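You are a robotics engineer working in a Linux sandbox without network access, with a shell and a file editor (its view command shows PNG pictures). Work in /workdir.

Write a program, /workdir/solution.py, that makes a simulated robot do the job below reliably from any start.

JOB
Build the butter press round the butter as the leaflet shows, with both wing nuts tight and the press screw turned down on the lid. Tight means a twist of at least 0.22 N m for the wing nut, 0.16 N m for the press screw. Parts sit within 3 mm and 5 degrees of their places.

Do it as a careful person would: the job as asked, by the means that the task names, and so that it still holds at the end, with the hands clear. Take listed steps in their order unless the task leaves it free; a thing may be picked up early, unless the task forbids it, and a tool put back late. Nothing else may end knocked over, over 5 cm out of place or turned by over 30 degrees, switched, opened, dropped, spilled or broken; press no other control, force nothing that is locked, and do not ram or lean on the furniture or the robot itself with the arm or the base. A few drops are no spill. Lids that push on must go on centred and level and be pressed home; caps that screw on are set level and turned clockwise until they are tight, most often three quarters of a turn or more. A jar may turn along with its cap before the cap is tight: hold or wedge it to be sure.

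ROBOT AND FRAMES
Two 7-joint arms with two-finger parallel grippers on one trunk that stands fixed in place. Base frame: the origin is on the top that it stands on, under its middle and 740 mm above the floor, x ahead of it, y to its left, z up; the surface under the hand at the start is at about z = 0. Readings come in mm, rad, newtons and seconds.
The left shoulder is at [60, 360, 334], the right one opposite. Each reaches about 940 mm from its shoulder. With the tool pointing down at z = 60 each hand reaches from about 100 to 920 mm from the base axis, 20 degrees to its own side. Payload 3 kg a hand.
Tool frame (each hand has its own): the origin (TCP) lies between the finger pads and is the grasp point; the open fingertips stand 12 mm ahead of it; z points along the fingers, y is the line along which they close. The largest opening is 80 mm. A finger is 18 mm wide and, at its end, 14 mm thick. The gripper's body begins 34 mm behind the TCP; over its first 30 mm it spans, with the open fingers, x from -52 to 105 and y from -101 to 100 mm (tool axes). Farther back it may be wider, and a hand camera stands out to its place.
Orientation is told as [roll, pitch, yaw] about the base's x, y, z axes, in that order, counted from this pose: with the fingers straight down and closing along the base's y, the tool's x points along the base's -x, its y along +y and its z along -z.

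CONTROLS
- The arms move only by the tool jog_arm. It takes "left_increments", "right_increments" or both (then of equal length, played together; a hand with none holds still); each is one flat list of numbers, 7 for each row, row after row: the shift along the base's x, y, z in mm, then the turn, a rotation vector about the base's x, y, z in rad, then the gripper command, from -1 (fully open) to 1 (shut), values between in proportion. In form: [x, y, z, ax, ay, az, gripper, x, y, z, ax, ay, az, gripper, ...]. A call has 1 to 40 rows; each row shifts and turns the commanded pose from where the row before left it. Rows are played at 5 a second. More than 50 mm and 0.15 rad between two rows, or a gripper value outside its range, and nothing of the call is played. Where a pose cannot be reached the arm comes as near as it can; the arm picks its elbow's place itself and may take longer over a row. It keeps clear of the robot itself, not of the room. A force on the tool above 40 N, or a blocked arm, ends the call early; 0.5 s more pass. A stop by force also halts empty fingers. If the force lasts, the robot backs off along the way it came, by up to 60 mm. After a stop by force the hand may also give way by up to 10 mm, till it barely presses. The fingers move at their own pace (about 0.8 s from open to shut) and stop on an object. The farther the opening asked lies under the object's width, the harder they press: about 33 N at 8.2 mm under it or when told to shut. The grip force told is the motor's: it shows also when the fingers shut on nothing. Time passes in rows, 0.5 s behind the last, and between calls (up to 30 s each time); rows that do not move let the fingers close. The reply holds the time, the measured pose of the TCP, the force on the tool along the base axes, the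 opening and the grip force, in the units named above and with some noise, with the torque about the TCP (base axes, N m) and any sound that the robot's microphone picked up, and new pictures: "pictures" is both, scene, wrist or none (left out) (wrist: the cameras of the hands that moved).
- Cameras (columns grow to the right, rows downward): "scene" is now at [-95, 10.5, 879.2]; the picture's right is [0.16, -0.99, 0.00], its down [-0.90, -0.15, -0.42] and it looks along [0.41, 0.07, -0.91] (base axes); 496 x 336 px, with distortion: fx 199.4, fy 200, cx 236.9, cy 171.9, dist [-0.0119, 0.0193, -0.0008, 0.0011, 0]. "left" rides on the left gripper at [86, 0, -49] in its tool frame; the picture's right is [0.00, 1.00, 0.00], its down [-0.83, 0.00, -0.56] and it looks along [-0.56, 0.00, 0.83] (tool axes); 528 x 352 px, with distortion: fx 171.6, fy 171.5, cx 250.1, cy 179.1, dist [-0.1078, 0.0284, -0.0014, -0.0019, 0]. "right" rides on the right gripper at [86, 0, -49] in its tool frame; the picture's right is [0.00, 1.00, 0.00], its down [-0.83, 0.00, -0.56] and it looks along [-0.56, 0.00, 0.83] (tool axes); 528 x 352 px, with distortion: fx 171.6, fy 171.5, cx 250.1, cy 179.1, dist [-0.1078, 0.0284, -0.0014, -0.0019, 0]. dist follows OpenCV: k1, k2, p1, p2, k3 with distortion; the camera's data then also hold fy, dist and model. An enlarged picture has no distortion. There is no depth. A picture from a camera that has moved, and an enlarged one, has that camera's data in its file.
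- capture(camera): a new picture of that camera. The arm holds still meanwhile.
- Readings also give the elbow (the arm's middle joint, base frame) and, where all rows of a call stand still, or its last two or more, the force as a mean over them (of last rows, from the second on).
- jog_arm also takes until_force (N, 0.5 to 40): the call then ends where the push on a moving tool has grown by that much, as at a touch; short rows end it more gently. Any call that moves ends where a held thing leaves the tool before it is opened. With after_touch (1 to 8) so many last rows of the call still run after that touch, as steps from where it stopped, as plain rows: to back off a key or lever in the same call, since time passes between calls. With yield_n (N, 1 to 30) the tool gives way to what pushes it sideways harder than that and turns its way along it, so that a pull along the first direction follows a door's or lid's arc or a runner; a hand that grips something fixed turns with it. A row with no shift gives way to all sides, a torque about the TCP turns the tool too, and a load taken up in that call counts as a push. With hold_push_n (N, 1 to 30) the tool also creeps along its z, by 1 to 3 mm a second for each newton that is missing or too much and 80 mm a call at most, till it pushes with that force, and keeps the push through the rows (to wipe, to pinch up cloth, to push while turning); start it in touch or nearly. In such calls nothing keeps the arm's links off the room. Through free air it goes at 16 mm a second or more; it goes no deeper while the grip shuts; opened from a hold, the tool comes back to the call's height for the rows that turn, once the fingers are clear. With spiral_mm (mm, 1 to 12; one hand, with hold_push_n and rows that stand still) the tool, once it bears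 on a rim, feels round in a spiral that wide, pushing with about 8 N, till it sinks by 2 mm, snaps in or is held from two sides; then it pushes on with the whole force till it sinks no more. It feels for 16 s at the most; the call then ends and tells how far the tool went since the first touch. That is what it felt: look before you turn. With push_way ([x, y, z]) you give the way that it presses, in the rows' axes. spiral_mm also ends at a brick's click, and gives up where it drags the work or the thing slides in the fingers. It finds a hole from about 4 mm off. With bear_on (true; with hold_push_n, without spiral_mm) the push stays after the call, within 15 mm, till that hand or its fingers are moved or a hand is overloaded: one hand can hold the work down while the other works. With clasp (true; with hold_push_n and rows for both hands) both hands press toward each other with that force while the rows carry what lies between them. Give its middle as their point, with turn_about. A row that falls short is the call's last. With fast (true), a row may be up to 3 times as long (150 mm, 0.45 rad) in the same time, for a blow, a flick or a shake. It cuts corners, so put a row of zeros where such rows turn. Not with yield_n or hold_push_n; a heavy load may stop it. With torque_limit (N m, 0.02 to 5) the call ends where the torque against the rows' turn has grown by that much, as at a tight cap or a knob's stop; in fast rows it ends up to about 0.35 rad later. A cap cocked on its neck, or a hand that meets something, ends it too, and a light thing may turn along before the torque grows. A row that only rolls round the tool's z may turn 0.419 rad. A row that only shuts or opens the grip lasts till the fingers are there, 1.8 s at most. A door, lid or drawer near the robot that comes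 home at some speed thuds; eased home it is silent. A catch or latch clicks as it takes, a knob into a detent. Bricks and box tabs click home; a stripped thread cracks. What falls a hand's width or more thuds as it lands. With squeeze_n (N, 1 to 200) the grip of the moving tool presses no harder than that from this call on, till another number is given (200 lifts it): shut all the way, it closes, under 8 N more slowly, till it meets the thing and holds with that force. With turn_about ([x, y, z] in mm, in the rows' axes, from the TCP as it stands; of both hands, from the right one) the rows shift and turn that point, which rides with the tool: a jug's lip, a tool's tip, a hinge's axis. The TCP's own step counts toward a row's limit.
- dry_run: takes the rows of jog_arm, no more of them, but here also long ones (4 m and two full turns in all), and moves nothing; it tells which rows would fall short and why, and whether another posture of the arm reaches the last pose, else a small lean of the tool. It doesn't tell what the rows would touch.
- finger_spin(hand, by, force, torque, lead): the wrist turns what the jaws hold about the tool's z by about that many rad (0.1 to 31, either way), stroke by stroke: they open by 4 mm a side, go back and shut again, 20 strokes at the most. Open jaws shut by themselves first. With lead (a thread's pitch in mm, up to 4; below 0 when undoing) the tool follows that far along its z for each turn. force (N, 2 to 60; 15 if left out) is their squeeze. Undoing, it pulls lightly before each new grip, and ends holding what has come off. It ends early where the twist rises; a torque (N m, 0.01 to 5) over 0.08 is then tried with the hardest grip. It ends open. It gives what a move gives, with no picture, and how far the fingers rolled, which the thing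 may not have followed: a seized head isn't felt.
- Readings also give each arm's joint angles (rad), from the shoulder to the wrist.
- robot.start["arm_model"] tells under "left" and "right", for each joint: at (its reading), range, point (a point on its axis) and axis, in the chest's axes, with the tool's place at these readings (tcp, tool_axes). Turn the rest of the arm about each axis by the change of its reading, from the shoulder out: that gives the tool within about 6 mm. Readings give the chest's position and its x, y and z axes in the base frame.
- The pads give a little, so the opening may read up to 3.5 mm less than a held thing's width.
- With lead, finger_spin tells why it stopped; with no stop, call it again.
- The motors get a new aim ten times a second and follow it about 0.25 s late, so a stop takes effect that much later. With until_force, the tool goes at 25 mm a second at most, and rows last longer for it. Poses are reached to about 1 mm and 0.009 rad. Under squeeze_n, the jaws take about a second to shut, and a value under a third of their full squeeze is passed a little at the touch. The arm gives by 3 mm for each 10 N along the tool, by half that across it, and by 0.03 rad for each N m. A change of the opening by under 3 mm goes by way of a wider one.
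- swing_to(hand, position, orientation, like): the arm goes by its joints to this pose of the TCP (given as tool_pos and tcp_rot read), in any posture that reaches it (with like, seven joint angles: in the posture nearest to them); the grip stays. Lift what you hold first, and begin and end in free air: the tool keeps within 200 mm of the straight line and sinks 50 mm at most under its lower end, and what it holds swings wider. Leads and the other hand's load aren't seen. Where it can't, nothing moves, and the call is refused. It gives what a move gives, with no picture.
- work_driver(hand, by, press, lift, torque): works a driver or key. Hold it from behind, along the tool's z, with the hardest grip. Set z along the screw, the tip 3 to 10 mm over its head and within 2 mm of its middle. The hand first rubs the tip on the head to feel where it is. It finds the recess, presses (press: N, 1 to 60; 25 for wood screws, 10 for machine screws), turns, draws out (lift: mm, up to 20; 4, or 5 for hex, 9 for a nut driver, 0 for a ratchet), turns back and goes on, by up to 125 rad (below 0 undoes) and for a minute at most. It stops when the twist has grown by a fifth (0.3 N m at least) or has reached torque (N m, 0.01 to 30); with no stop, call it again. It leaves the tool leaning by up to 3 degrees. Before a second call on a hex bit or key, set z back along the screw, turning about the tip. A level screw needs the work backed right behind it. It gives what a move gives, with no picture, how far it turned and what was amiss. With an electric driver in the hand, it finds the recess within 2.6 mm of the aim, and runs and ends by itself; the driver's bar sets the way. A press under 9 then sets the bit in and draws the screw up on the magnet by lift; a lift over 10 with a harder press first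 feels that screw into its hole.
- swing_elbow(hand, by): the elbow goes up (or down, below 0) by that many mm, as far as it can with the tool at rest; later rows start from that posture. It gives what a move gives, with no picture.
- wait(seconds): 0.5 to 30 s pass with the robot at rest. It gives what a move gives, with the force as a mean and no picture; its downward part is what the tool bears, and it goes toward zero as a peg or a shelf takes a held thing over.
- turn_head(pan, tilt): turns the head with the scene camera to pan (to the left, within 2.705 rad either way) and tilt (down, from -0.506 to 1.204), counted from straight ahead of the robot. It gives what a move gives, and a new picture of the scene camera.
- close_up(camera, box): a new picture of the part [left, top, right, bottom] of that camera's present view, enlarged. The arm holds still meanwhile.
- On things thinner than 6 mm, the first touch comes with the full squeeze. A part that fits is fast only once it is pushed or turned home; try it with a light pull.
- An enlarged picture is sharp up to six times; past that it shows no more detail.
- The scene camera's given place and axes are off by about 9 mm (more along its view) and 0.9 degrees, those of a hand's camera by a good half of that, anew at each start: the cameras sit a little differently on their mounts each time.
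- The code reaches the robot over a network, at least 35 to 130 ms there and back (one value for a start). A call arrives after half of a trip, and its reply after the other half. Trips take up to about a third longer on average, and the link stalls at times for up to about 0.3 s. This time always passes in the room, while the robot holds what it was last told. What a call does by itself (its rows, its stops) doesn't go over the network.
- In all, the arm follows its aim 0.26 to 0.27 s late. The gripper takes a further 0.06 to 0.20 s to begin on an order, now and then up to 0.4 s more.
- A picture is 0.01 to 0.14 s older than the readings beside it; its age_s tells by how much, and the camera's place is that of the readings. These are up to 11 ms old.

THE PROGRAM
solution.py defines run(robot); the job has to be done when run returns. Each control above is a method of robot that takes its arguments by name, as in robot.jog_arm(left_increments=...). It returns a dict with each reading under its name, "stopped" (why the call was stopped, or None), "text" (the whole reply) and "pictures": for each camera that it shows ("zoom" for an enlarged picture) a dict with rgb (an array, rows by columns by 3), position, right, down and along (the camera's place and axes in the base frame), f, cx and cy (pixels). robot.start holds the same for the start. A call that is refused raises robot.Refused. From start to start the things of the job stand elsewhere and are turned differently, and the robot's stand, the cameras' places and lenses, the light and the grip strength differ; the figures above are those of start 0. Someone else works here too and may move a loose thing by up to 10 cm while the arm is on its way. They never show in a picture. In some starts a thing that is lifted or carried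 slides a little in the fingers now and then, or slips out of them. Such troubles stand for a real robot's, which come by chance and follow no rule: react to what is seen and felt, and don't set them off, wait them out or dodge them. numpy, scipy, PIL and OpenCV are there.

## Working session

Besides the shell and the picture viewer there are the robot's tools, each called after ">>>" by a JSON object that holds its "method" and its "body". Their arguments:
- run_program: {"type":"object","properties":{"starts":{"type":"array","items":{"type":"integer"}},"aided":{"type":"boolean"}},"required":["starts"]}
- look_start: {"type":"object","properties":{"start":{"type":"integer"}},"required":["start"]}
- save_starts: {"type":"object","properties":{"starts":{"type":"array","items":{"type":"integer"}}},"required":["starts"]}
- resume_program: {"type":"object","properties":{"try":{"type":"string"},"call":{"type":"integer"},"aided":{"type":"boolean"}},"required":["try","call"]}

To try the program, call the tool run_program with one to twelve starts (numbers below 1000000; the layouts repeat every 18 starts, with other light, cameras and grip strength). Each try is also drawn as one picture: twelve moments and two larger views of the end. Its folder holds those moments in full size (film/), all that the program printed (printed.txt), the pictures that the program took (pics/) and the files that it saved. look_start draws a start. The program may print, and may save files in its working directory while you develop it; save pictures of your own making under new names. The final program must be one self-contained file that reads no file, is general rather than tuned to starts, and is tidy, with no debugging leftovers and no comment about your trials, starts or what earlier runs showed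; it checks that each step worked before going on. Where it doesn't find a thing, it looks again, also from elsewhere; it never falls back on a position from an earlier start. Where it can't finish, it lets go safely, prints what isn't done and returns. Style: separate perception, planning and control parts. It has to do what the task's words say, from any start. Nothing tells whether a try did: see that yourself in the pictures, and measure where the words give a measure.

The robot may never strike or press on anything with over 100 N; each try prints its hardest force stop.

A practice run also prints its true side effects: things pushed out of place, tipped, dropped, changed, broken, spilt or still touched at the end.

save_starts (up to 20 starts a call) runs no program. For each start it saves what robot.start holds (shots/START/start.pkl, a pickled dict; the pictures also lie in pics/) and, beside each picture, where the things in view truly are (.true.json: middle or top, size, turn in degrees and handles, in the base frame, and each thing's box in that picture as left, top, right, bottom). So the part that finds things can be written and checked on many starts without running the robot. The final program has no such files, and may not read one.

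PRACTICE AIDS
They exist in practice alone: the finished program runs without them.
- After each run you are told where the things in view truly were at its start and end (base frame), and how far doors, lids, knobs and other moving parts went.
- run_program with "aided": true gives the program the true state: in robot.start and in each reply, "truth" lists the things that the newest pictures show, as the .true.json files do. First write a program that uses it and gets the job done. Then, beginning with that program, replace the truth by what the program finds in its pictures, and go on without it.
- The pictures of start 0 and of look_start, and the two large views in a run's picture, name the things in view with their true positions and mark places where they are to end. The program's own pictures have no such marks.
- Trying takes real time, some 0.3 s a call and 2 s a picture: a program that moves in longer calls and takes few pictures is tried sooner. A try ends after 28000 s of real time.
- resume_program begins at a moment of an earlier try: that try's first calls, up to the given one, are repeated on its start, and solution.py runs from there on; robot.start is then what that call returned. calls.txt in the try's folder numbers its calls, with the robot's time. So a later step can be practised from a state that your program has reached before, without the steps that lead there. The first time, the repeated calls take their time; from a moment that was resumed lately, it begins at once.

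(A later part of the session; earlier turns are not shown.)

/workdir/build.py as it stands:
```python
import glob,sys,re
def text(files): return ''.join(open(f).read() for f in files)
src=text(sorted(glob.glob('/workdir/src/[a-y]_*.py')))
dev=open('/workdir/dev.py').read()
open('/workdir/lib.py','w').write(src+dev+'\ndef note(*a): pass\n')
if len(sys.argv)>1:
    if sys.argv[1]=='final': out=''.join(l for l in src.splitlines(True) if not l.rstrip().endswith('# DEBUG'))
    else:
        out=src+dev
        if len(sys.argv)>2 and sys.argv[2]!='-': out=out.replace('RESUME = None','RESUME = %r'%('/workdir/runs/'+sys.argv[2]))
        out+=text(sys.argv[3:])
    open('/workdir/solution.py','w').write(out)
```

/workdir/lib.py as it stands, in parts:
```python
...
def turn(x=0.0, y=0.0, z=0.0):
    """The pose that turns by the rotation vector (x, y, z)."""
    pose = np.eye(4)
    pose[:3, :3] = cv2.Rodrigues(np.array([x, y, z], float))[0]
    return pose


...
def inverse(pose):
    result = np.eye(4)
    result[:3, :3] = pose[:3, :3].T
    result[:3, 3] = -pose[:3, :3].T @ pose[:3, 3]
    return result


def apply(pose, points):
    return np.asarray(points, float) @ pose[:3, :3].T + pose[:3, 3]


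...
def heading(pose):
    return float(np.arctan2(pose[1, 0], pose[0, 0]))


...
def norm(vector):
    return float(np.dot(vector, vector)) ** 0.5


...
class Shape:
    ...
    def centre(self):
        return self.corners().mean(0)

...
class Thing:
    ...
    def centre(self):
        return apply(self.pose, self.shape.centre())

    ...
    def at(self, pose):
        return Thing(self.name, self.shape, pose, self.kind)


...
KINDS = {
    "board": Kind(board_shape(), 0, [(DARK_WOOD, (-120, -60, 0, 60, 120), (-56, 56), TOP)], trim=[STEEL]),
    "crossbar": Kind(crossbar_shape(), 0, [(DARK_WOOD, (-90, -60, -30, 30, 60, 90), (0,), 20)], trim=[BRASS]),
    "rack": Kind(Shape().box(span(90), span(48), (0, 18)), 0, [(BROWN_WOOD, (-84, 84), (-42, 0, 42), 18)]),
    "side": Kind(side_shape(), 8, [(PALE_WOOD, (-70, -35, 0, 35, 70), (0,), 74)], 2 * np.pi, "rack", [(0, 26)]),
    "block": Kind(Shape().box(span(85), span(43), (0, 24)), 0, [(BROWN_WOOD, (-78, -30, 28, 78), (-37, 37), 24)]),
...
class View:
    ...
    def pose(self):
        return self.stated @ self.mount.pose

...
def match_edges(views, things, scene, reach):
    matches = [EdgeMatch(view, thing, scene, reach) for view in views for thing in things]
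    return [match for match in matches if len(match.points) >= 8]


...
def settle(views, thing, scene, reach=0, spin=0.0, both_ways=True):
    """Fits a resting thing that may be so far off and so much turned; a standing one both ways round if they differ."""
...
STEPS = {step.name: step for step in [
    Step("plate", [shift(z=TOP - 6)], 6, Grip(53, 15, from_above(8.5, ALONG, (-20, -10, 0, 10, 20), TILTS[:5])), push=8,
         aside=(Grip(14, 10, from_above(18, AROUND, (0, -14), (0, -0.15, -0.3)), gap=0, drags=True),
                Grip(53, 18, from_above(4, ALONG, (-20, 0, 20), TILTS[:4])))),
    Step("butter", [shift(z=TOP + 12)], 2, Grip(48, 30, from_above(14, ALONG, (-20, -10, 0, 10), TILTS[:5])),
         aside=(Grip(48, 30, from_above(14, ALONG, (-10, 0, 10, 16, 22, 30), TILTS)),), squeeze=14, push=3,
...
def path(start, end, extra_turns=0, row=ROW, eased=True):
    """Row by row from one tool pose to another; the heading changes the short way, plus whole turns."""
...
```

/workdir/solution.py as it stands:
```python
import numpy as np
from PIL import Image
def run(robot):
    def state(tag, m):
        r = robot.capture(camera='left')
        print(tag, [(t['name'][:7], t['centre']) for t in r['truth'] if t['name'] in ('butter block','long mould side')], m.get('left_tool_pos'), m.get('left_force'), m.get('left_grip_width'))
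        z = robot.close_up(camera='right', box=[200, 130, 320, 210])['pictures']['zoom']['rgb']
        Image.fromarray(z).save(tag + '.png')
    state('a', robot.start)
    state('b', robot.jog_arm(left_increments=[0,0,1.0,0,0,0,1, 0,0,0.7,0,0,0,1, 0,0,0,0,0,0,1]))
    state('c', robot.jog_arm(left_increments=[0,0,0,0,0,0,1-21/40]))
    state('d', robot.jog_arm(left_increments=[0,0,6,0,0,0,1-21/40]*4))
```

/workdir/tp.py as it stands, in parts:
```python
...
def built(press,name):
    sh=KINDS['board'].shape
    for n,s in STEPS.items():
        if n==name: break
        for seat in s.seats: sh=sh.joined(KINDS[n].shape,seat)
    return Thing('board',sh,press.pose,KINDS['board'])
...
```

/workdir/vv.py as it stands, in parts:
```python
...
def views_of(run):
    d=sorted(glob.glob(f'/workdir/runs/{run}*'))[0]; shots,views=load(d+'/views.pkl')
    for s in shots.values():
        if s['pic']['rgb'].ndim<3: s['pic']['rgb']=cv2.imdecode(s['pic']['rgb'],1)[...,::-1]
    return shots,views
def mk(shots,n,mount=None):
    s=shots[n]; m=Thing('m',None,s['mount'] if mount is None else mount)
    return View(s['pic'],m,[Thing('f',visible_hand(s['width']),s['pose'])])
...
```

```bash
cd /workdir && sed -n 330,723p src/d_planning.py
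```

```text
        return [self.over(backed, max(look[2, 3], 210)), look, backed, pose]

    def leeway(self, pose, backed):
        """A quick test: by how much the pose is neither too near a shoulder nor too far from its own."""
        return min(735 - self.fold(pose), self.fold(backed) - 195, 1.5 * self.berth(backed))

    def can_pose(self, pose, obstacles):
        """Whether the hand can take a pose high up, with room to spare round it and its forearm."""
        route = self.posture(pose)
        return (self.leeway(pose, pose) > 0 and route.room > 0 and obstacles.clearance(HAND_BODY, pose) > 25
                and Obstacles(obstacles.kit).clearance(FOREARM, self.forearm(route.joints)) > 10)

    def descent(self, pose, backed):
        key = (np.round([pose, backed], 3) + 0).tobytes()
        if key not in self.descents:
            self.descents[key] = (self.through(self.posture(self.ready(pose)), self.way_down(pose, backed))
                                  if self.leeway(pose, backed) > 0 else Route([pose], self.zero, -1))
        return self.descents[key]

    def reluctance(self, pose):
        """A cost that leaves each side of the table to its own arm, and keeps the hand from the other's foot."""
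        return -pose[1, 3] / self.points[0, 1] + (max(45 - self.berth(pose), 0) / 14) ** 2

    def transit(self, route, end, loads, obstacles):
        """The route carried on to a pose: up, across at a clear height, and down; or None.

        loads are the hand and a part in it, which may graze its surroundings on the way up if it does so at first.
        """
        start = route.poses[-1]
        lowest = max(start[2, 3], end[2, 3])
        pocket = min(obstacles.clearance(loads[1][0], start @ loads[1][1]) - 0.5, 1)
        for by_middle in False, True:
            levels = (level for level in np.arange(lowest, max(lowest, 340) + 1, 20)
                      if is_clear(self.crossing(start, end, level, by_middle, row=(50, 0.6)), loads, obstacles))
            for level in itertools.islice(levels, 3):
                over = self.crossing(start, end, level, by_middle, row=(np.inf, np.inf))
                climb = self.through(route, over[:1])
                across = self.through(climb, over[1:])
                whole = self.through(across, [end])
                stretches = ((whole.poses[len(route.poses):len(climb.poses)], loads[:1], 1),
                             (whole.poses[len(route.poses):len(climb.poses)], loads[1:], pocket),
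                             (whole.poses[len(climb.poses):len(across.poses):2], loads, 10),
                             (whole.poses[len(across.poses):], loads, 1))
                if whole.room >= 0 and all(is_clear(poses, moved, obstacles, gap) for poses, moved, gap in stretches):
                    return whole
        return None

    def crossing(self, start, end, level, by_middle, row):
        """Poses on a level way from above one pose to above another; the hand may turn over the table's middle."""
        over = [self.over(start, level), self.over(end, level)]
        if by_middle:
            over[1:1] = [shift(400, 0, level) @ shift(*-pose[:3, 3]) @ pose for pose in over]
        return over[:1] + [pose for a, b in zip(over, over[1:]) for pose in path(a, b, row=row, eased=False)]


@dataclass(eq=False)
class Plan:
    """Which hand takes which part how, and to which pose."""
    cost: float
    hand: "Hand"
    part: Thing
    grip: Grip
    grasp: np.ndarray       # the tool in the part's frame
    goal: np.ndarray        # the part in the base frame
    step: Step = None       # None if the part only goes aside
    route: Route = None     # from the ready pose to the goal
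    crossing: list = None   # the stretch of it from above the part to above the goal
    origin: np.ndarray = None   # once the fingers have come near: where the part stood
    held: np.ndarray = None     # while it is taken: the part in the tool's frame

    def __post_init__(self):
        self.pick = self.part.pose @ self.grasp

    @property
    def hover(self):
        """How far over its goal the part is brought."""
        return HOVER_HEIGHT + (self.step.entry if self.step else 0)

    @property
    def loads(self):
        return [(hand_shape(self.grip.width), shift()), (self.part.shape, inverse(self.grasp))]

    @property
    def holds(self):
        return self.held is not None and self.hand.width > self.grip.narrowest

    def is_like(self, other):
        """Whether both plans take a part with the arm in much the same posture."""
        gap = difference(self.pick, other.pick)
        return self.hand is other.hand and norm(gap[:3]) < 25 and norm(gap[3:]) < 0.07

    def pull(self):
        """Row by row the fingers drag the part to its goal."""
        return path(self.pick, self.goal @ self.grasp, row=(5, 0.04), eased=False)


def crowding(tool, opening, obstacles):
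    """What it costs that the hand comes near other things in this pose."""
    body = obstacles.clearance(HAND_BODY, tool)
    fingers = obstacles.clearance(finger_shape(opening), tool) if body > 2.5 else 0
    return np.inf if fingers < 0.3 else (max(13 - body, 0) / 4) ** 2 + max(2.5 - fingers, 0) ** 2 / 2


def plan_route(plan, obstacles):
    """The whole way of a plan from the ready pose to the part's goal, or None."""
    arm, grip, pick, place = plan.hand.arm, plan.grip, plan.pick, plan.goal @ plan.grasp
    route = arm.descent(pick, grip.backed(pick))
    if route.room < 0 or not is_clear(route.poses[::-2], [(hand_shape(grip.opening), shift())], obstacles, gap=-0.5):
        return None
    if grip.drags:
        gap = min(obstacles.clearance(plan.part.shape, plan.part.pose), 2) - 0.1
        whole = is_clear(plan.pull()[::-2], plan.loads, obstacles, gap) and arm.follow(route, plan.pull())
    else:
        arrival = arm.descent(place, raised(place, plan.hover))
        if arrival.room >= 0 and grip.slants:
            arrival = arm.through(arrival, [grip.backed(place)])
        elif arrival.room >= 0 and plan.step and plan.step.thread:
            arrival = arm.follow(arrival, stroke(place, plan.goal[:3, 3], -np.pi - 0.3, row=0.4))
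        if arrival.room < 0 or not is_clear([grip.backed(place)], plan.loads[:1], obstacles, gap=2):
            return None
        lifted = arm.through(route, [raised(pick, grip.depth)])
        across = arm.transit(lifted, raised(place, plan.hover), plan.loads, obstacles)
        plan.crossing = across and across.poses[len(lifted.poses) - 1:]
        whole = across and arm.through(across, [place])
    if not whole or whole.room < 0:
        return None
    forearms = [arm.forearm(route.joints), arm.forearm(whole.joints)]
    return whole if is_clear(forearms, [(FOREARM, shift())], Obstacles(obstacles.kit), gap=4) else None


def pinching_grips(part):
    """Grips on a part that lies anyhow, from above and aslant; those near its middle cost least."""
    itself = Obstacles([part])
    for *extent, axes in HOLDS[part.name]:
        for axis in map("xyz".index, axes):
            width, closing, grasps = np.ptp(extent[axis]), part.pose[:3, axis], []
            steps = [np.linspace(low + 6, high - 6, int((high - low) / 22) + 2) if k != axis and high - low > 20
                     else [(low + high) / 2] for k, (low, high) in enumerate(extent)]
            if abs(closing[2]) > 0.8:
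                continue
            for y, spot in itertools.product((closing, -closing), apply(part.pose, list(itertools.product(*steps)))):
                plumb, z = shift(*spot), unit(y[2] * y - UP)
                plumb[:3, :3] = np.transpose([np.cross(y, z), y, z])
                for tilt, back in itertools.product((-0.8, -0.4, 0, 0.4, 0.8), (0, 5, 9)):
                    tool = shift(*-back * z) @ plumb @ turn(y=tilt)
                    if itself.clearance(hand_shape(width + 8), tool) > 3.5:
                        cost = norm(spot - part.centre()) / 30 + back / 6 + abs(tilt)
                        grasps.append((cost, inverse(part.pose) @ tool))
            yield Grip(width, 35, grasps, gap=14, slants=True)


def turns_needed(name, up):
    """How often a part must be taken and turned, if this direction of it points up, before it stands."""
    across = any(abs(up["xy".index(axis)]) < 0.3 for *_, axes in HOLDS[name] for axis in axes if axis != "z")
    return 0 if up[2] > 0.99 else 1 if up[2] > -0.5 and across else 2


class Planner:
    """Finds ways to get on with one step of the leaflet; the best come first."""

    TESTS = 250     # a search gives up after so many routes that did not work

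    def __init__(self, step, seats, hands, scene):
        self.step, self.hands, self.scene, press = step, hands, scene, scene[0]
        period = np.pi / 4 if step.thread else KINDS[step.name].period
        self.seats = [(0, press.pose @ seat @ turn(z=yaw)) for seat in seats for yaw in np.arange(0, 6.2, period)]
        self.rests = [(cost, press.pose @ rest) for cost, rest in step.rests]

    def within(self, scene):
        planner = copy.copy(self)
        planner.scene = scene
        return planner

    def others(self, part):
        return [thing for thing in self.scene if thing is not part]

    def seat_of(self, part):
        """The seat that the part fills, or None. A threaded part need only be set on its thread."""
        for _, seat in self.seats:
            if self.step.thread:
                offset = (part.pose - seat)[:3, 3]
                if is_upright(part.pose) and norm(offset[:2]) < 7 and -5 < offset[2] < self.step.thread + 3:
                    return shift(*seat[:3, 3]) @ turn(z=heading(part.pose))
            elif max(map(norm, apply(part.pose, part.shape.corners()) - apply(seat, part.shape.corners()))) < 2.2:
                return seat
        return None

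    def moves(self, grip, part, goals, dearest, step=None):
        """Ways to bring a part to one of the goals, which come with costs.

        The costly tests are put off till a plan is the cheapest one left.
        """
        def rate_goal(plan):
            return crowding(plan.goal @ plan.grasp, grip.width + RELEASE_GAP, obstacles)

        def rate_route(plan):
            plan.route = plan_route(plan, obstacles)
            failures.append(not plan.route)
            if not plan.route:
                return np.inf
            return 4 * max(1 - plan.route.room / Arm.ROOM, 0) + max(len(plan.route.poses) - 70, 0) / 40

        queue, failures, obstacles = [], [], Obstacles(self.others(part) + [TABLE] * grip.slants)
        itself = Obstacles([part])
        for hand, (cost, grasp) in itertools.product(self.hands, grip.grasps):
            pick = part.pose @ grasp
            if hand.arm.leeway(pick, grip.backed(pick)) > 0 and itself.clearance(HAND_BODY, pick) > 4.5:
                cost += hand.arm.reluctance(pick) + crowding(pick, grip.opening, obstacles)
                for extra, goal in goals if cost < dearest else []:
                    total = cost + extra + abs(wrap(hand_heading(goal @ grasp) - hand_heading(pick))) / 6
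                    plan = Plan(total, hand, part, grip, grasp, goal, step)
                    queue.append((total, len(queue), plan, [rate_route, rate_goal]))
        heapq.heapify(queue)
        while queue and queue[0][0] < dearest and sum(failures) < self.TESTS:
            _, number, plan, tests = heapq.heappop(queue)
            if tests:
                plan.cost += tests.pop()(plan)
                heapq.heappush(queue, (plan.cost, number, plan, tests))
            else:
                yield plan

    def fittings(self, parts, dearest):
        """Ways to bring one of the standing parts to a seat."""
        seated = [(part, self.seat_of(part)) for part in parts if is_upright(part.pose)]
        goals = [(part, self.seats if seat is None else [(0, seat)]) for part, seat in seated]
        return cheapest_first(self.moves(self.step.grip, part, seats, dearest, self.step) for part, seats in goals)

    def awkwardness(self, pose, obstacles):
        """A quick estimate of what it costs to take a part that stands in this pose with an upright hand."""
        grip, costs = self.step.grip, []
        for grasp in grip.best_grasps:
            tool = pose @ grasp
            cost = min(hand.arm.reluctance(tool) + (max(70 - hand.arm.leeway(tool, grip.backed(tool)), 0) / 20) ** 2
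                       for hand in self.hands)
            costs.append(cost + crowding(tool, grip.opening + 2, obstacles) if cost < FAIR else np.inf)
        return min(costs)

    def handy_spots(self, part, dragged=False, dearest=FAIR):
        """Poses on the table, each with a cost, where a part stands free and is easy to take."""
        obstacles, spots = Obstacles(self.others(part)), []
        if dragged:
            yaws = (0, -0.15, 0.15) + (-0.4, 0.4) * (part.name == "plate")      # a long bar hardly turns along
            grid = itertools.product(*(np.arange(-99, 100, 9) + at for at in part.pose[:2, 3]), yaws)
        else:
            yaws = 0, -0.2, 0.2, -0.8, 0.8, -1.6, 1.6
            grid = itertools.product(*(np.arange(*ends, 24) for ends in WORK_AREA), yaws)
        for x, y, yaw in grid:
            pose = shift(x, y) @ turn(z=heading(part.pose) + yaw)
            distance = norm((pose - part.pose)[:2, 3])
            if distance < 420 and in_work_area(part.at(pose)):
                gap = obstacles.clearance(part.shape, pose)
                if gap > 3:
                    spots.append((self.awkwardness(pose, obstacles) + max(20 - gap, 0) / 8 + distance / 80, pose))
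        return thinned([spot for spot in spots if spot[0] < dearest], 25, 60)

    def leading_on(self, plans, later=()):
        """Those of the plans after which the part can be taken on toward its seat, also with the later things about."""
        served = {}
        for plan in plans:
            if id(plan.goal) not in served:
                moved = plan.part.at(plan.goal)
                future = self.within(self.others(plan.part) + [moved, *later])
                onward = [future.turnings(moved, turns) for turns in range(turns_needed(moved.name, moved.pose[2, :3]))]
                served[id(plan.goal)] = next(itertools.chain(*onward or [future.fittings([moved], FAIR)]), None)
            if served[id(plan.goal)]:
                yield plan
            elif plan.grip.slants and list(served.values()).count(None) > 12:
                return

    def detours(self, part, later=()):
        """Ways to move a standing part aside, to where it is easier to take."""
        if not is_upright(part.pose):
            return
        future, plans = self.within(self.scene + list(later)), []
        dearest = min(self.awkwardness(part.pose, Obstacles(future.others(part))) + 2, FAIR)
        for dragged, grips in itertools.groupby(self.step.aside, key=lambda grip: grip.drags):
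            if not dragged or part.pose[2, 3] < 1:
                spots = self.rests or future.handy_spots(part, dragged, dearest)
                plans += [self.moves(grip, part, spots, DESPERATE) for grip in grips]
        yield from self.leading_on(cheapest_first(plans), later)

    def parkings(self, plan):
        """Ways to set a held part down on the table, where it can be taken anew."""
        part = plan.part.at(plan.hand.aim @ inverse(plan.grasp))
        planner = self.within(self.others(plan.part) + [part])
        planner.hands = [plan.hand]
        spots = planner.handy_spots(part) if self.step.aside and not self.rests else []
        return planner.moves(replace(plan.grip, grasps=[(0, plan.grasp)], depth=1), part, spots, DESPERATE)

    def open_spots(self, part):
        """Points of the table, each with a cost, that are easy to reach and have much room round them."""
        obstacles, pole, spots = Obstacles(self.others(part)), Shape().solid(span(1), span(1), (0, 100)), []
        for x, y in itertools.product(*(np.arange(*ends, 20) for ends in WORK_AREA)):
            room = obstacles.clearance(pole, shift(x, y), 90)
            cost = (90 - room) / 20 + norm(part.centre()[:2] - [x, y]) / 200 + remoteness([x, y])
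            spots += [(cost + EASY * bool(self.rests), shift(x, y))] * (room > 20)
        return thinned(spots, 70, 8)

    def stances(self, part, turns):
        """The ways to rest a part so that it needs so many more turns: what points up, goals, and the step if any."""
        if turns == 0 and part.name == "screw":
            yield UP, self.seats, self.step
            return
        obstacles, spots, slope = Obstacles(self.others(part)), self.open_spots(part), 0.31 * (part.name == "screw")
        for up in [UP, -UP] + [unit(np.array([x, y, slope])) for x, y in ((1, 0), (-1, 0), (0, 1), (0, -1))]:
            if turns_needed(part.name, up) == turns:
                pose = righting(up) @ shift(*-part.shape.centre())
                pose = raised(pose, -part.at(pose).bottom())
                goals = [(cost, spot @ turn(z=yaw) @ pose) for cost, spot in spots for yaw in AROUND]
                yield up, [goal for goal in goals if obstacles.clearance(part.shape, goal[1]) > 8], None
        if turns == 0:
            yield UP, self.rests, None

    def turnings(self, part, turns):
        """Ways to pinch a part however it lies, and to set it down so that it needs so many more turns."""
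        plans, grips, table = [], list(pinching_grips(part)), Obstacles([TABLE])
        for (up, goals, step), grip in itertools.product(self.stances(part, turns), grips):
            grasps = [(cost, grasp) for cost, grasp in grip.grasps if goals and abs(up @ grasp[:3, 1]) < 0.1
                      and up @ grasp[:3, 2] < 0.3 and crowding(goals[0][1] @ grasp, grip.opening, table) < FAIR]
            plans.append(self.moves(replace(grip, grasps=grasps), part, goals, DESPERATE, step))
        yield from cheapest_first(plans)

    def rescues(self, part):
        """Ways to get on with a part that has fallen over, or that stands where its usual grips fail."""
        for turns in range(3):
            yield from self.leading_on(self.turnings(part, turns))

    def grabs(self, part):
        """Ways to close the fingers round a small part from any side, and to carry it to the open."""
        centred = shift(*-part.centre()[:2], -part.bottom()) @ part.pose
        goals = [(cost, spot @ turn(z=yaw) @ centred) for cost, spot in self.open_spots(part) for yaw in AROUND[::2]]
        plans, tools = [], from_above(2, ALONG, (0, 7), (-0.3, *TILTS)) + from_above(9, ALONG, (7,), (1.0,))
        for yaw in np.divide(AROUND, 2):
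            across = apply(turn(z=-yaw) @ centred, part.shape.points)[:, 1]
            middle = inverse(centred) @ turn(z=yaw) @ shift(y=(across.min() + across.max()) / 2)
            grasps = [(cost, middle @ tool) for cost, tool in tools]
            grip = Grip(np.ptp(across), 30, grasps, gap=9, slants=True, aligns=True)
            if grip.width < 72:
                plans.append(self.moves(grip, part, goals, DESPERATE))
        yield from cheapest_first(plans)

    def tugs(self, part):
        """Ways to set the fingertips on a part that no grip can take, and to drag it toward the open."""
        itself, obstacles, grasps, goals = Obstacles([part]), Obstacles(self.others(part)), [], []
        points, normals = part.shape.skin(200)
        tops = apply(part.pose, points[normals @ part.pose[2, :3] > 0.7])[:20]
        for top, (cost, tool) in itertools.product(tops, from_above(0, AROUND[::2], (0,), (0, -0.25, 0.3, 0.6, 0.85, 1.0))):
            tools = (shift(*top) @ raised(tool, height) for height in range(0, 10, 2))
            clear = (tool for tool in tools if itself.clearance(hand_shape(0), tool) > -1)
            grasps += [(cost + norm((top - part.centre())[:2]) / 20, inverse(part.pose) @ tool)
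                       for tool in itertools.islice(clear, 1)]
        for way, length in itertools.product(np.arange(16) * np.pi / 8, (35, 60, 90)):
            goal = shift(length * np.cos(way), length * np.sin(way)) @ part.pose
            room = obstacles.clearance(part.shape, goal, 50)
            goals += [((50 - room) / 8 + remoteness(part.at(goal).centre()) + length / 90, goal)] * (room > 3)
        yield from self.moves(Grip(0, 12, grasps, gap=0, drags=True), part, goals, 2 * DESPERATE)

    def searches(self, parts, patient):
        """The searches for the next move in the order of their merit; a stray part is dealt with first."""
        parts = [part for part in parts if is_stray(part)] or parts
        yield self.fittings(parts, FAIR)
        yield from (self.detours(part) for part in parts if patient)
        yield self.fittings(parts, DESPERATE)
        yield from map(self.rescues, parts)
        yield from map(self.grabs, parts if self.step.thread else [])
        yield from map(self.tugs, parts)


def cheapest_first(searches):
    return heapq.merge(*searches, key=lambda plan: plan.cost)


def is_stray(part):
    """Whether a part has fallen over, or stands on something other than the table or its holder."""
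    return not is_upright(part.pose) or float(part.pose[2, 3]) > part.kind.foot + 2


def remoteness(point):
    """What it costs that a point is far from where the hands work best."""
    return (norm([point[0] - 340, point[1] / 3]) / 120) ** 2


def in_work_area(thing):
    corners, (low, high) = apply(thing.pose, thing.shape.corners())[:, :2], np.array(WORK_AREA).T
    return (corners > low).all() and (corners < high).all()


def thinned(spots, apart, count):
    """The cheapest of some poses with costs, leaving out those that are much like a cheaper one."""
    chosen = []
    for cost, pose in sorted(spots, key=lambda pair: pair[0]):
        if len(chosen) < count and all(norm((pose - other) @ [40, 0, 0, 1]) > apart for _, other in chosen):
            chosen.append((cost, pose))
    return chosen
```

```bash
cd /workdir && sed -n 1,140p src/c_perception.py; cat vv.py
```

```text
# ======================================================================================
# Perception
# ======================================================================================

# How far a fit may shift and turn a standing thing, and, in the tool's axes, a held one.
ON_TABLE = np.array([8, 8, 0, 0, 0, 0.15])
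ANYHOW = np.array([6, 6, 6, 0.15, 0.15, 0.15])
FIRMLY_HELD = np.array([0.7, 0.4, 0.3, 0.003, 0.005, 0.005])
LOOSELY_HELD = np.array([0.4, 0.4, 3, 0.003, 0.07, 0.005])
SEATED = np.array([3, 3, 3, 0.05, 0.05, 0.05])
IN_GROOVE = np.array([1, 1, 0, 0.02, 0, 0])
NEARLY_UPRIGHT = np.cos(0.1)


class View:
    """An undistorted picture; mount corrects the camera's stated pose."""

    def __init__(self, picture, mount, fingers=()):
        self.image = cv2.GaussianBlur(picture["rgb"].astype(np.float32), (0, 0), 0.8)
        self.focal = picture["f"]
        self.middle = np.array([picture["cx"], picture["cy"]]) - 0.5
        self.stated = shift(*picture["position"])
        axes = np.array([picture["right"], picture["down"], picture["along"]]).T
        self.stated[:3, :3] = Rotation.from_matrix(axes).as_matrix()
        self.mount, self.fingers = mount, list(fingers)

    @property
    def pose(self):
        return self.stated @ self.mount.pose

    @property
    def eye(self):
        return self.pose[:3, 3]

    def project(self, points):
        local = apply(inverse(self.pose), points)
        return local[..., :2] / local[..., 2:].clip(min=1) * self.focal + self.middle

    def shows(self, points, scene=(), border=4):
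        """Which points lie in the picture with nothing in front of them."""
        pixels = self.project(points)
        shown = ((pixels > border) & (pixels < np.array(self.image.shape[1::-1]) - 1 - border)).all(1)
        for things, shrink in (scene, 0.2), (self.fingers, -1.5):
            for thing in things:
                local = inverse(thing.pose)
                shown[shown] = ~thing.shape.blocks(apply(local, self.eye), apply(local, points[shown]), shrink)
        return shown

    def cover(self, things, margin):
        """A mask of the pixels that the things cover."""
        mask = np.zeros(self.image.shape[:2], np.float32)
        for thing in things:
            for low, high in thing.shape.hull_boxes():
                pixels = self.project(apply(thing.pose, list(itertools.product(*zip(low - margin, high + margin)))))
                cv2.fillConvexPoly(mask, cv2.convexHull(pixels.clip(-1e4, 1e4).round().astype(np.int32)), 1)
        return mask

    def colours(self):
        """Redness, blueness and brightness of each pixel against the mat, which is the least red thing.

        With them come those of a pixel that is overexposed to pure white.
        """
        red, green, blue = np.log(self.image + 8).transpose(2, 0, 1)
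        colours = np.dstack([red - green, blue - green, green])
        mat = np.median(colours[red - green < np.percentile(red - green, 40)], axis=0)
        return colours - mat, [0, 0, np.log(255 + 8)] - mat

    def likeness(self, colour):
        """How like a colour each pixel is, from 0 to 1, given that the camera clips what is too bright."""
        (mean, spread), (colours, white) = colour, self.colours
        excess = max(mean[2] - white[2], 0)
        errors = colours - [mean[0], min(mean[1] + excess, max(mean[1], white[1])), mean[2] - excess]
        errors[..., 0] = np.maximum(errors[..., 0], colours[..., 0] + colours[..., 2] - white[0] - white[2])
        return np.exp(-0.5 * ((errors / spread) ** 2).sum(-1)).astype(np.float32)


def sample(image, pixels):
    pixels = (pixels if pixels.ndim > 2 else pixels[None]).astype(np.float32)
    return cv2.remap(image, pixels, None, cv2.INTER_LINEAR, borderMode=cv2.BORDER_REPLICATE)


class EdgeMatch:
    """The visible edge points of a thing, and the edges that a view shows across each of them."""

    def __init__(self, view, thing, scene, reach):
        self.view, self.thing = view, thing
        points, tangents = thing.shape.edges_from(apply(inverse(thing.pose), view.eye))
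        shown = view.shows(apply(thing.pose, points), [thing] + [other for other in scene if other is not thing])
        self.points = points[shown]
        self.pixels = view.project(apply(thing.pose, self.points))
        along = unit(view.project(apply(thing.pose, self.points + 0.1 * tangents[shown])) - self.pixels)
        rays = unit(self.points - apply(inverse(thing.pose), view.eye))
        self.lengths = np.linalg.norm(np.cross(rays, tangents[shown]), axis=1)      # 0 for an edge seen end-on
        self.normals = along[:, ::-1] * [1, -1]
        self.scale = view.focal / max(norm(thing.centre() - view.eye), 70)      # pixels to a mm
        self.blur = np.hypot(0.6, 0.3 * self.scale)
        if len(self.points):
            self._search(along, min(reach * self.scale, 40) + 3 * self.blur + 2)

    def _search(self, along, reach):
        steps = np.arange(-np.ceil(reach), np.ceil(reach) + 0.1, 0.5)
        across = self.pixels[:, None] + steps[:, None] * self.normals[:, None]
        profile = np.mean([sample(self.view.image, across + k * along[:, None]) for k in (-2, 0, 2)], axis=0)
        slope = np.linalg.norm(profile[:, 2:] - profile[:, :-2], axis=2)
        before, peak, after = slope[:, :-2], slope[:, 1:-1], slope[:, 2:]
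        level = profile[:, 2:-2].mean(2)
        contrast = (peak / (0.035 * np.minimum(level, 5 * (255 - level)) + 2.5)) ** 2     # edges fade toward pure white
        self.strengths = contrast / (1 + contrast) * ((peak > before) & (peak >= after))
        self.offsets = steps[2:-2] + 0.25 * (before - after) / np.minimum(before - 2 * peak + after, -1e-6)

    def errors(self, spread):
        """For each point the way to its likeliest edge, in pixels, and how well that edge agrees."""
        moved = self.view.project(apply(self.thing.pose, self.points)) - self.pixels
        gaps = self.offsets - (moved * self.normals).sum(1)[:, None]
        agreement = self.strengths * np.exp(-0.5 * (gaps / spread) ** 2)
        best = np.arange(len(gaps)), agreement.argmax(1)
        return gaps[best], agreement[best]

    def jacobian(self, frame):
        """How the points move across their edges when they are shifted and turned in a frame."""
        points, camera = apply(self.thing.pose, self.points), self.view.pose
        local = apply(inverse(camera), points)
        depthwise = -(self.normals * local[:, :2]).sum(1) / local[:, 2]
        pull = np.c_[self.normals, depthwise] * (self.view.focal / local[:, 2:]) @ camera[:3, :3].T
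        return np.c_[pull @ frame[:3, :3], np.cross(points - frame[:3, 3], pull) @ frame[:3, :3]]


def match_edges(views, things, scene, reach):
    matches = [EdgeMatch(view, thing, scene, reach) for view in views for thing in things]
    return [match for match in matches if len(match.points) >= 8]


def agreement(views, thing, scene):
    """How well the views show the thing's edges where its pose puts them, from 0 to 1."""
    matches = match_edges(views, [thing], scene, 0)
    return sum(m.errors(1.3 * m.blur)[1] @ m.lengths for m in matches) / (sum(m.lengths.sum() for m in matches) + 1e-6)

from dv import *
import sys,glob
def views_of(run):
    d=sorted(glob.glob(f'/workdir/runs/{run}*'))[0]; shots,views=load(d+'/views.pkl')
    for s in shots.values():
        if s['pic']['rgb'].ndim<3: s['pic']['rgb']=cv2.imdecode(s['pic']['rgb'],1)[...,::-1]
    return shots,views
def mk(shots,n,mount=None):
    s=shots[n]; m=Thing('m',None,s['mount'] if mount is None else mount)
    return View(s['pic'],m,[Thing('f',visible_hand(s['width']),s['pose'])])
if __name__=='__main__':
    shots,views=views_of(sys.argv[1]); ims=[]
    for a in sys.argv[2:]:
        n=int(a.rstrip('r')); rec=[v for v in views if v[1]==n]
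        v=mk(shots,n,rec[-1][4] if rec else None)
        if a.endswith('r') or not rec: ims.append(cv2.resize(np.ascontiguousarray(((shots[n]['pic']['rgb'][...,::-1]/255.)**.7*255).astype(np.uint8)),None,fx=1.5,fy=1.5,interpolation=cv2.INTER_CUBIC)); continue
        scene=rec[-1][2]; th=[t for t in scene if any(np.allclose(t.pose,x.pose) for x in rec[-1][3])]
        v.image=(v.image/255)**.7*255
        ims.append(draw(v,th,scene,1.5))
    mont(ims,'tmp/a.png',2 if len(ims)>1 else 1)
```

```bash
cd /workdir && python build.py && cat > m5.py <<'E'
from vv import *
import os,re,collections
from multiprocessing import Pool
def one(d):
    if not os.path.exists(d+'/views.pkl'): return []
    shots,views=views_of(d[5:]); built=[]; out=[]; seen=set()
    for tag,n,scene,things,mount in views:
        if tag!='verify': continue
        part=things[0]; press=scene[0]; key=(part.name,tuple(np.round(part.pose[:3,3],2)))
        first=key not in seen; seen.add(key)
        if first:
            loc=inverse(press.pose)@part.pose
            seats=[s@turn(z=y) for s in STEPS[part.name].seats for y in (0,)]
            built.append(Thing(part.name,KINDS[part.name].shape,min(seats,key=lambda s:norm((s-loc)[:3,3])),KINDS[part.name]))
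        if part.name not in('butter','side','end','clamp') or not any(b.name=='butter' for b in built): continue
        v=mk(shots,n,mount)
        pieces=[Thing('board',KINDS['board'].shape,press.pose)]+[b.at(press.pose@b.pose) for b in built]
        b=[p for p in pieces if p.name=='butter'][-1]; pieces=[p for p in pieces if p.name!='butter' or p is b]
        T=shots[n]['truth']; B=[t for t in T if t['name']=='press board']; U=[t for t in T if t['name']=='butter block']
        if not B or not U: continue
        true=(np.array(U[0]['centre'])-B[0]['centre'])@press.pose[:3,:3]
        m=match_edges([v],[b],pieces,0); npts=len(m[0].points) if m else 0
        s=settle([v],b,pieces,reach=5)
        o=apply(inverse(press.pose),b.centre())
        out.append((d[5:],n,part.name,len(built),first,npts,s,o[0],o[1],true[0],true[1],np.degrees(heading(inverse(press.pose)@b.pose))))
    return out
if __name__=='__main__':
    with Pool(6) as p: R=sum(p.map(one,sorted(glob.glob('runs/04[26]_*'))),[])
    pickle.dump(R,open('tmp/m5.pkl','wb'))
    G=collections.defaultdict(list)
    for r in R: G[(r[2],r[4])].append(r[5:])
    for k,v in G.items():
        a=np.array(v); e=a[:,2:4]-a[:,4:6]
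        print(k,len(a),'pts',np.percentile(a[:,0],[0,10,50]),'score',np.round(np.percentile(a[:,1],[0,10,50]),2),'err sd',np.round(e.std(0),2),'p50,90,100',np.round(np.percentile(np.hypot(*e.T),[50,90,100]),1))
    for r in R:
        if r[4] and (np.hypot(r[7]-r[9],r[8]-r[10])>1.8 or np.hypot(r[7],r[8])>2): print(r[:6],np.round(r[6:],1))
E
nproc; time ./py m5.py
```

```text
2
('butter', True) 24 pts [117. 117. 117.] score [0.64 0.72 0.81] err sd [0.48 0.69] p50,90,100 [0.6 1.  2.1]
('side', True) 46 pts [121. 153. 153.] score [0.61 0.68 0.74] err sd [0.52 1.95] p50,90,100 [1.6 3.3 4.2]
('side', False) 46 pts [ 69.  73. 110.] score [0.54 0.64 0.73] err sd [0.83 1.58] p50,90,100 [1.1 2.3 7.9]
('end', True) 46 pts [120. 143. 144.] score [0.53 0.69 0.76] err sd [1.35 2.66] p50,90,100 [2.6 4.8 7.5]
('end', False) 46 pts [34. 35. 52.] score [0.61 0.77 0.89] err sd [0.81 2.67] p50,90,100 [ 1.4  4.4 10.2]
('clamp', True) 47 pts [ 80.   96.2 120. ] score [0.56 0.65 0.78] err sd [2.95 2.22] p50,90,100 [3.4 6.2 8.7]
('clamp', False) 47 pts [34. 34. 37.] score [0.64 0.78 0.96] err sd [1.03 1.59] p50,90,100 [1.3 2.6 7.4]
('042_start144', 130, 'side', 3, True, 153) [ 0.8  0.2 -5.2  1.  -5.9 -0.6]
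('042_start144', 205, 'side', 4, True, 131) [ 0.8  0.7 -3.   0.5 -3.   0.2]
('042_start144', 229, 'end', 5, True, 143) [ 0.8  0.4 -4.3  0.5 -3.   0.2]
('042_start144', 254, 'end', 6, True, 143) [ 0.8  3.6  3.9  0.5 -3.  -0.4]
('042_start144', 305, 'clamp', 8, True, 93) [ 0.9  4.5 -2.2  0.5 -3.  -0.1]
('042_start163', 120, 'side', 3, True, 153) [ 0.8 -1.   2.4 -1.1 -0.8 -0.2]
('042_start163', 146, 'side', 4, True, 153) [ 0.7 -0.9 -2.1 -1.1 -0.8  0.7]
('042_start163', 171, 'end', 5, True, 143) [ 0.7 -1.5  4.1 -1.1 -0.8 -0.2]
('042_start163', 197, 'end', 6, True, 143) [ 0.9 -0.9 -3.  -1.1 -0.8  0.6]
('042_start163', 222, 'clamp', 7, True, 113) [ 0.8 -2.8 -2.8 -1.1 -0.8  0.1]
('042_start164', 142, 'butter', 2, True, 117) [ 0.7  0.3  1.   1.  -1.  -0.3]
('042_start164', 165, 'side', 3, True, 153) [ 0.7  0.4  1.8 -0.  -1.  -1.5]
('042_start164', 215, 'end', 5, True, 144) [ 0.8  0.4 -3.6 -0.  -1.   0.1]
('042_start164', 239, 'end', 6, True, 144) [ 0.7  0.3  3.7 -0.  -1.  -0.3]
('042_start164', 264, 'clamp', 7, True, 117) [ 0.8  1.   3.7 -0.  -1.  -0.4]
('042_start164', 288, 'clamp', 8, True, 105) [ 0.8  0.  -2.8 -0.  -1.  -0.2]
('042_start165', 140, 'side', 3, True, 153) [0.8 0.1 3.  0.  0.  0.6]
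('042_start165', 166, 'side', 4, True, 153) [ 0.7  0.2  4.5 -0.   1.   0.4]
('042_start165', 216, 'end', 6, True, 143) [ 0.7  1.1  3.9 -0.   1.  -0. ]
('042_start165', 288, 'clamp', 7, True, 120) [ 0.8  6.5  1.  -0.   1.  -0.3]
('042_start167', 87, 'butter', 2, True, 117) [ 0.8  0.3  0.8  0.7 -1.2 -0. ]
('042_start167', 109, 'side', 3, True, 153) [ 0.8  0.3  2.1  0.7 -1.2 -1.2]
('042_start167', 137, 'side', 4, True, 153) [ 0.8  0.1 -2.2  0.7 -1.2 -0.3]
('042_start167', 162, 'end', 5, True, 153) [ 0.7  0.5 -2.7  0.7 -1.2  1.4]
('042_start167', 188, 'end', 6, True, 144) [ 0.7 -0.4 -2.   0.7 -1.2  1.1]
('042_start167', 240, 'clamp', 8, True, 88) [ 0.9  0.  -2.4  0.7 -1.2 -0.2]
('042_start170', 132, 'side', 3, True, 153) [0.7 0.8 2.6 0.9 1.1 0.5]
('042_start170', 158, 'side', 4, True, 153) [ 0.8  0.2 -1.1  0.9  1.1  0.2]
('042_start170', 183, 'end', 5, True, 134) [ 0.8 -0.  -1.8  0.9  1.1 -0.2]
('042_start170', 207, 'end', 6, True, 143) [ 0.8  0.4 -0.7  0.9  1.1  0. ]
('042_start170', 232, 'clamp', 7, True, 111) [ 0.8  0.3 -1.4  0.9  1.1  0.5]
('042_start170', 257, 'clamp', 8, True, 138) [ 0.7 -0.4  2.2  0.9  1.1  0.3]
('042_start172', 299, 'clamp', 7, True, 123) [ 0.7  3.   0.5 -2.  -0.3  0.4]
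('042_start173', 162, 'side', 3, True, 121) [ 0.8  0.5  2.3  1.  -1.   0.3]
('042_start173', 213, 'end', 5, True, 144) [ 0.9  3.6  0.4  1.  -1.   0. ]
('042_start173', 239, 'end', 6, True, 146) [ 0.8 -0.2 -3.4  1.  -1.  -0.3]
('042_start173', 265, 'clamp', 7, True, 138) [ 0.8  6.   0.4  1.  -1.   0.2]
('042_start173', 290, 'clamp', 8, True, 117) [ 0.8  4.9  3.8  1.  -1.   0. ]
('042_start174', 288, 'end', 6, True, 144) [ 0.8  0.4  3.6  1.2 -0.7  0.1]
('042_start174', 388, 'clamp', 8, True, 124) [ 0.8 -2.2 -0.1  1.2 -0.7  0.3]
('042_start176', 262, 'butter', 2, True, 117) [ 0.8 -2.  -0.9 -2.2 -0.3 -0.1]
('042_start176', 285, 'side', 3, True, 153) [ 0.7 -2.5  0.8 -2.2 -0.3 -0.6]
('042_start176', 310, 'side', 4, True, 153) [ 0.8 -2.5 -0.9 -2.2 -0.3 -0. ]
('042_start176', 334, 'end', 5, True, 153) [ 0.7 -1.9 -3.7 -2.2 -0.3 -0.2]
('042_start176', 358, 'end', 6, True, 129) [ 0.9 -1.  -3.  -2.2 -0.3  0. ]
('042_start176', 383, 'clamp', 7, True, 130) [ 0.8 -2.6  3.5 -2.2 -0.3 -0.1]
('042_start176', 423, 'clamp', 8, True, 132) [ 0.7  2.   3.5 -2.2 -0.3  0.2]
('042_start178', 130, 'side', 3, True, 153) [ 0.8  0.1  2.1  0.   0.  -0.5]
('042_start178', 155, 'side', 4, True, 153) [ 0.7 -0.  -2.1  0.   0.   0.5]
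('042_start178', 204, 'end', 6, True, 144) [ 0.8 -0.1  3.8  0.   0.   0.1]
('042_start178', 229, 'clamp', 7, True, 114) [ 0.9 -0.5  3.7  0.   0.   0.1]
('042_start178', 255, 'clamp', 8, True, 153) [0.8 0.4 5.4 0.  0.  0.4]
('046_start306', 210, 'side', 4, True, 153) [ 0.9  0.8 -2.9  1.2 -0.8 -0. ]
('046_start306', 234, 'end', 5, True, 143) [ 0.8 -0.1 -3.5  1.2 -0.8 -0.2]
('046_start306', 284, 'clamp', 7, True, 129) [ 0.7 -6.3  3.5  1.2 -0.8  0.1]
('046_start306', 340, 'clamp', 8, True, 122) [ 0.6 -2.2  3.5  1.2 -0.8  0.1]
('046_start318', 137, 'side', 3, True, 153) [ 0.7 -0.6  2.6 -1.2  0.7  0. ]
('046_start318', 200, 'end', 5, True, 144) [ 0.7 -0.2 -0.9 -0.2  1.  -1.1]
('046_start318', 224, 'end', 6, True, 143) [ 0.7 -3.9  4.4 -0.2  1.   0.2]
('046_start318', 248, 'clamp', 7, True, 126) [ 0.7 -4.3  0.  -0.2  1.   1.6]
('046_start318', 373, 'clamp', 8, True, 120) [ 0.8 -0.8  4.2 -0.2  1.   0.7]
('046_start319', 173, 'side', 3, True, 153) [ 0.7  0.9  2.6  1.   1.  -1. ]
('046_start319', 202, 'side', 4, True, 153) [ 0.7  0.6 -1.   1.   1.   0.6]
('046_start319', 300, 'clamp', 8, True, 97) [ 0.8  1.1  2.4  1.   1.  -0.3]
('046_start320', 183, 'side', 3, True, 131) [ 0.7 -0.3  2.7  1.3  0.6 -0.3]
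('046_start320', 208, 'side', 4, True, 153) [ 0.6  0.3 -2.5  1.3  0.6  0.9]
('046_start320', 256, 'end', 6, True, 143) [ 0.7 -0.8 -0.4  1.3  0.6  0.2]
('046_start320', 321, 'clamp', 8, True, 116) [ 0.8  0.6  3.6  1.3  0.6 -0. ]
('046_start321', 142, 'side', 3, True, 153) [ 0.7  0.5  2.5  1.  -0.   0.1]
('046_start321', 168, 'side', 4, True, 153) [ 0.7  0.9  4.1  1.  -0.   0.2]
('046_start321', 245, 'clamp', 7, True, 115) [ 0.8 -5.4  0.5  1.  -0.   0.2]
('046_start321', 269, 'clamp', 8, True, 101) [ 0.6 -6.7  0.2  1.  -0.  -0.5]
('046_start322', 130, 'side', 3, True, 153) [ 0.8 -0.1  1.8 -1.3 -0.5 -1.2]
('046_start322', 166, 'side', 4, True, 153) [ 0.7 -0.5 -2.1 -1.8  0.9 -0.4]
('046_start322', 215, 'end', 6, True, 143) [ 0.8 -1.2  3.8 -1.8  0.9  0. ]
('046_start322', 240, 'clamp', 7, True, 114) [ 0.8  3.9  3.5 -1.8  0.9 -0.1]
('046_start322', 266, 'clamp', 8, True, 116) [ 0.7 -2.7 -0.1 -1.8  0.9 -0.1]
('046_start323', 196, 'end', 5, True, 144) [ 0.7 -1.2  3.8 -1.  -0.   0.5]
('046_start323', 220, 'end', 6, True, 144) [ 0.6 -0.8  3.6 -1.  -0.   0.1]
('046_start323', 246, 'clamp', 7, True, 105) [ 0.6 -1.2  4.4 -1.  -0.  -0.1]
('046_start323', 302, 'clamp', 8, True, 134) [ 0.6 -0.6  3.4 -1.  -0.   0.3]
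('046_start323', 327, 'clamp', 9, True, 130) [ 0.7 -1.2  3.5 -1.  -0.   0. ]
('046_start324', 178, 'end', 5, True, 144) [0.7 0.2 5.5 1.  0.2 0.3]
('046_start324', 203, 'end', 6, True, 144) [ 0.8  4.   1.1  1.   0.2 -0.1]
('046_start324', 228, 'clamp', 7, True, 124) [ 0.9  0.2  3.7  1.   0.2 -0.2]
('046_start324', 268, 'clamp', 8, True, 82) [ 0.7  0.9 -1.9  1.   0.2  0.1]
('046_start325', 117, 'side', 3, True, 153) [ 0.8 -0.3  2.  -0.1 -1.  -0.5]
('046_start325', 143, 'side', 4, True, 153) [ 0.9 -0.6 -3.3 -0.1 -1.  -0.3]
('046_start325', 192, 'end', 6, True, 144) [ 0.8  0.   3.7 -0.1 -1.  -0.3]
('046_start325', 216, 'clamp', 7, True, 120) [ 0.8 -0.1  3.7 -0.1 -1.  -0.5]
('046_start325', 243, 'clamp', 8, True, 95) [ 0.8 -2.3 -0.4 -0.1 -1.  -0. ]
('046_start326', 140, 'side', 3, True, 153) [0.7 0.2 2.7 0.  0.  0. ]
('046_start326', 214, 'end', 6, True, 143) [ 0.7  0.1 -2.7  0.   0.  -0.1]
('046_start326', 239, 'clamp', 7, True, 113) [ 0.8  0.   4.   0.   0.  -0.3]
('046_start326', 263, 'clamp', 8, True, 105) [ 0.8 -0.1 -2.1  0.   0.  -0.1]
('046_start327', 203, 'end', 5, True, 144) [ 0.5  0.5  0.8 -1.1  3.   2. ]
('046_start327', 229, 'end', 6, True, 144) [ 0.8  3.6  4.  -1.1  3.  -0.2]
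('046_start327', 253, 'clamp', 7, True, 134) [ 0.8  1.4  3.9 -1.1  2.  -0.1]
('046_start327', 277, 'clamp', 8, True, 128) [ 0.8 -0.3  3.2 -1.1  2.   0.3]
('046_start328', 162, 'side', 4, True, 153) [ 0.7  1.5 -1.8  1.2 -0.7  1.1]
('046_start328', 218, 'end', 6, True, 143) [ 0.7  2.2  3.4  1.2 -0.7 -0.1]
('046_start328', 327, 'clamp', 8, True, 111) [ 0.8 -3.1 -3.4  1.2 -0.7  0. ]
real	0m20.167s
user	0m37.003s
sys	0m1.292s
```

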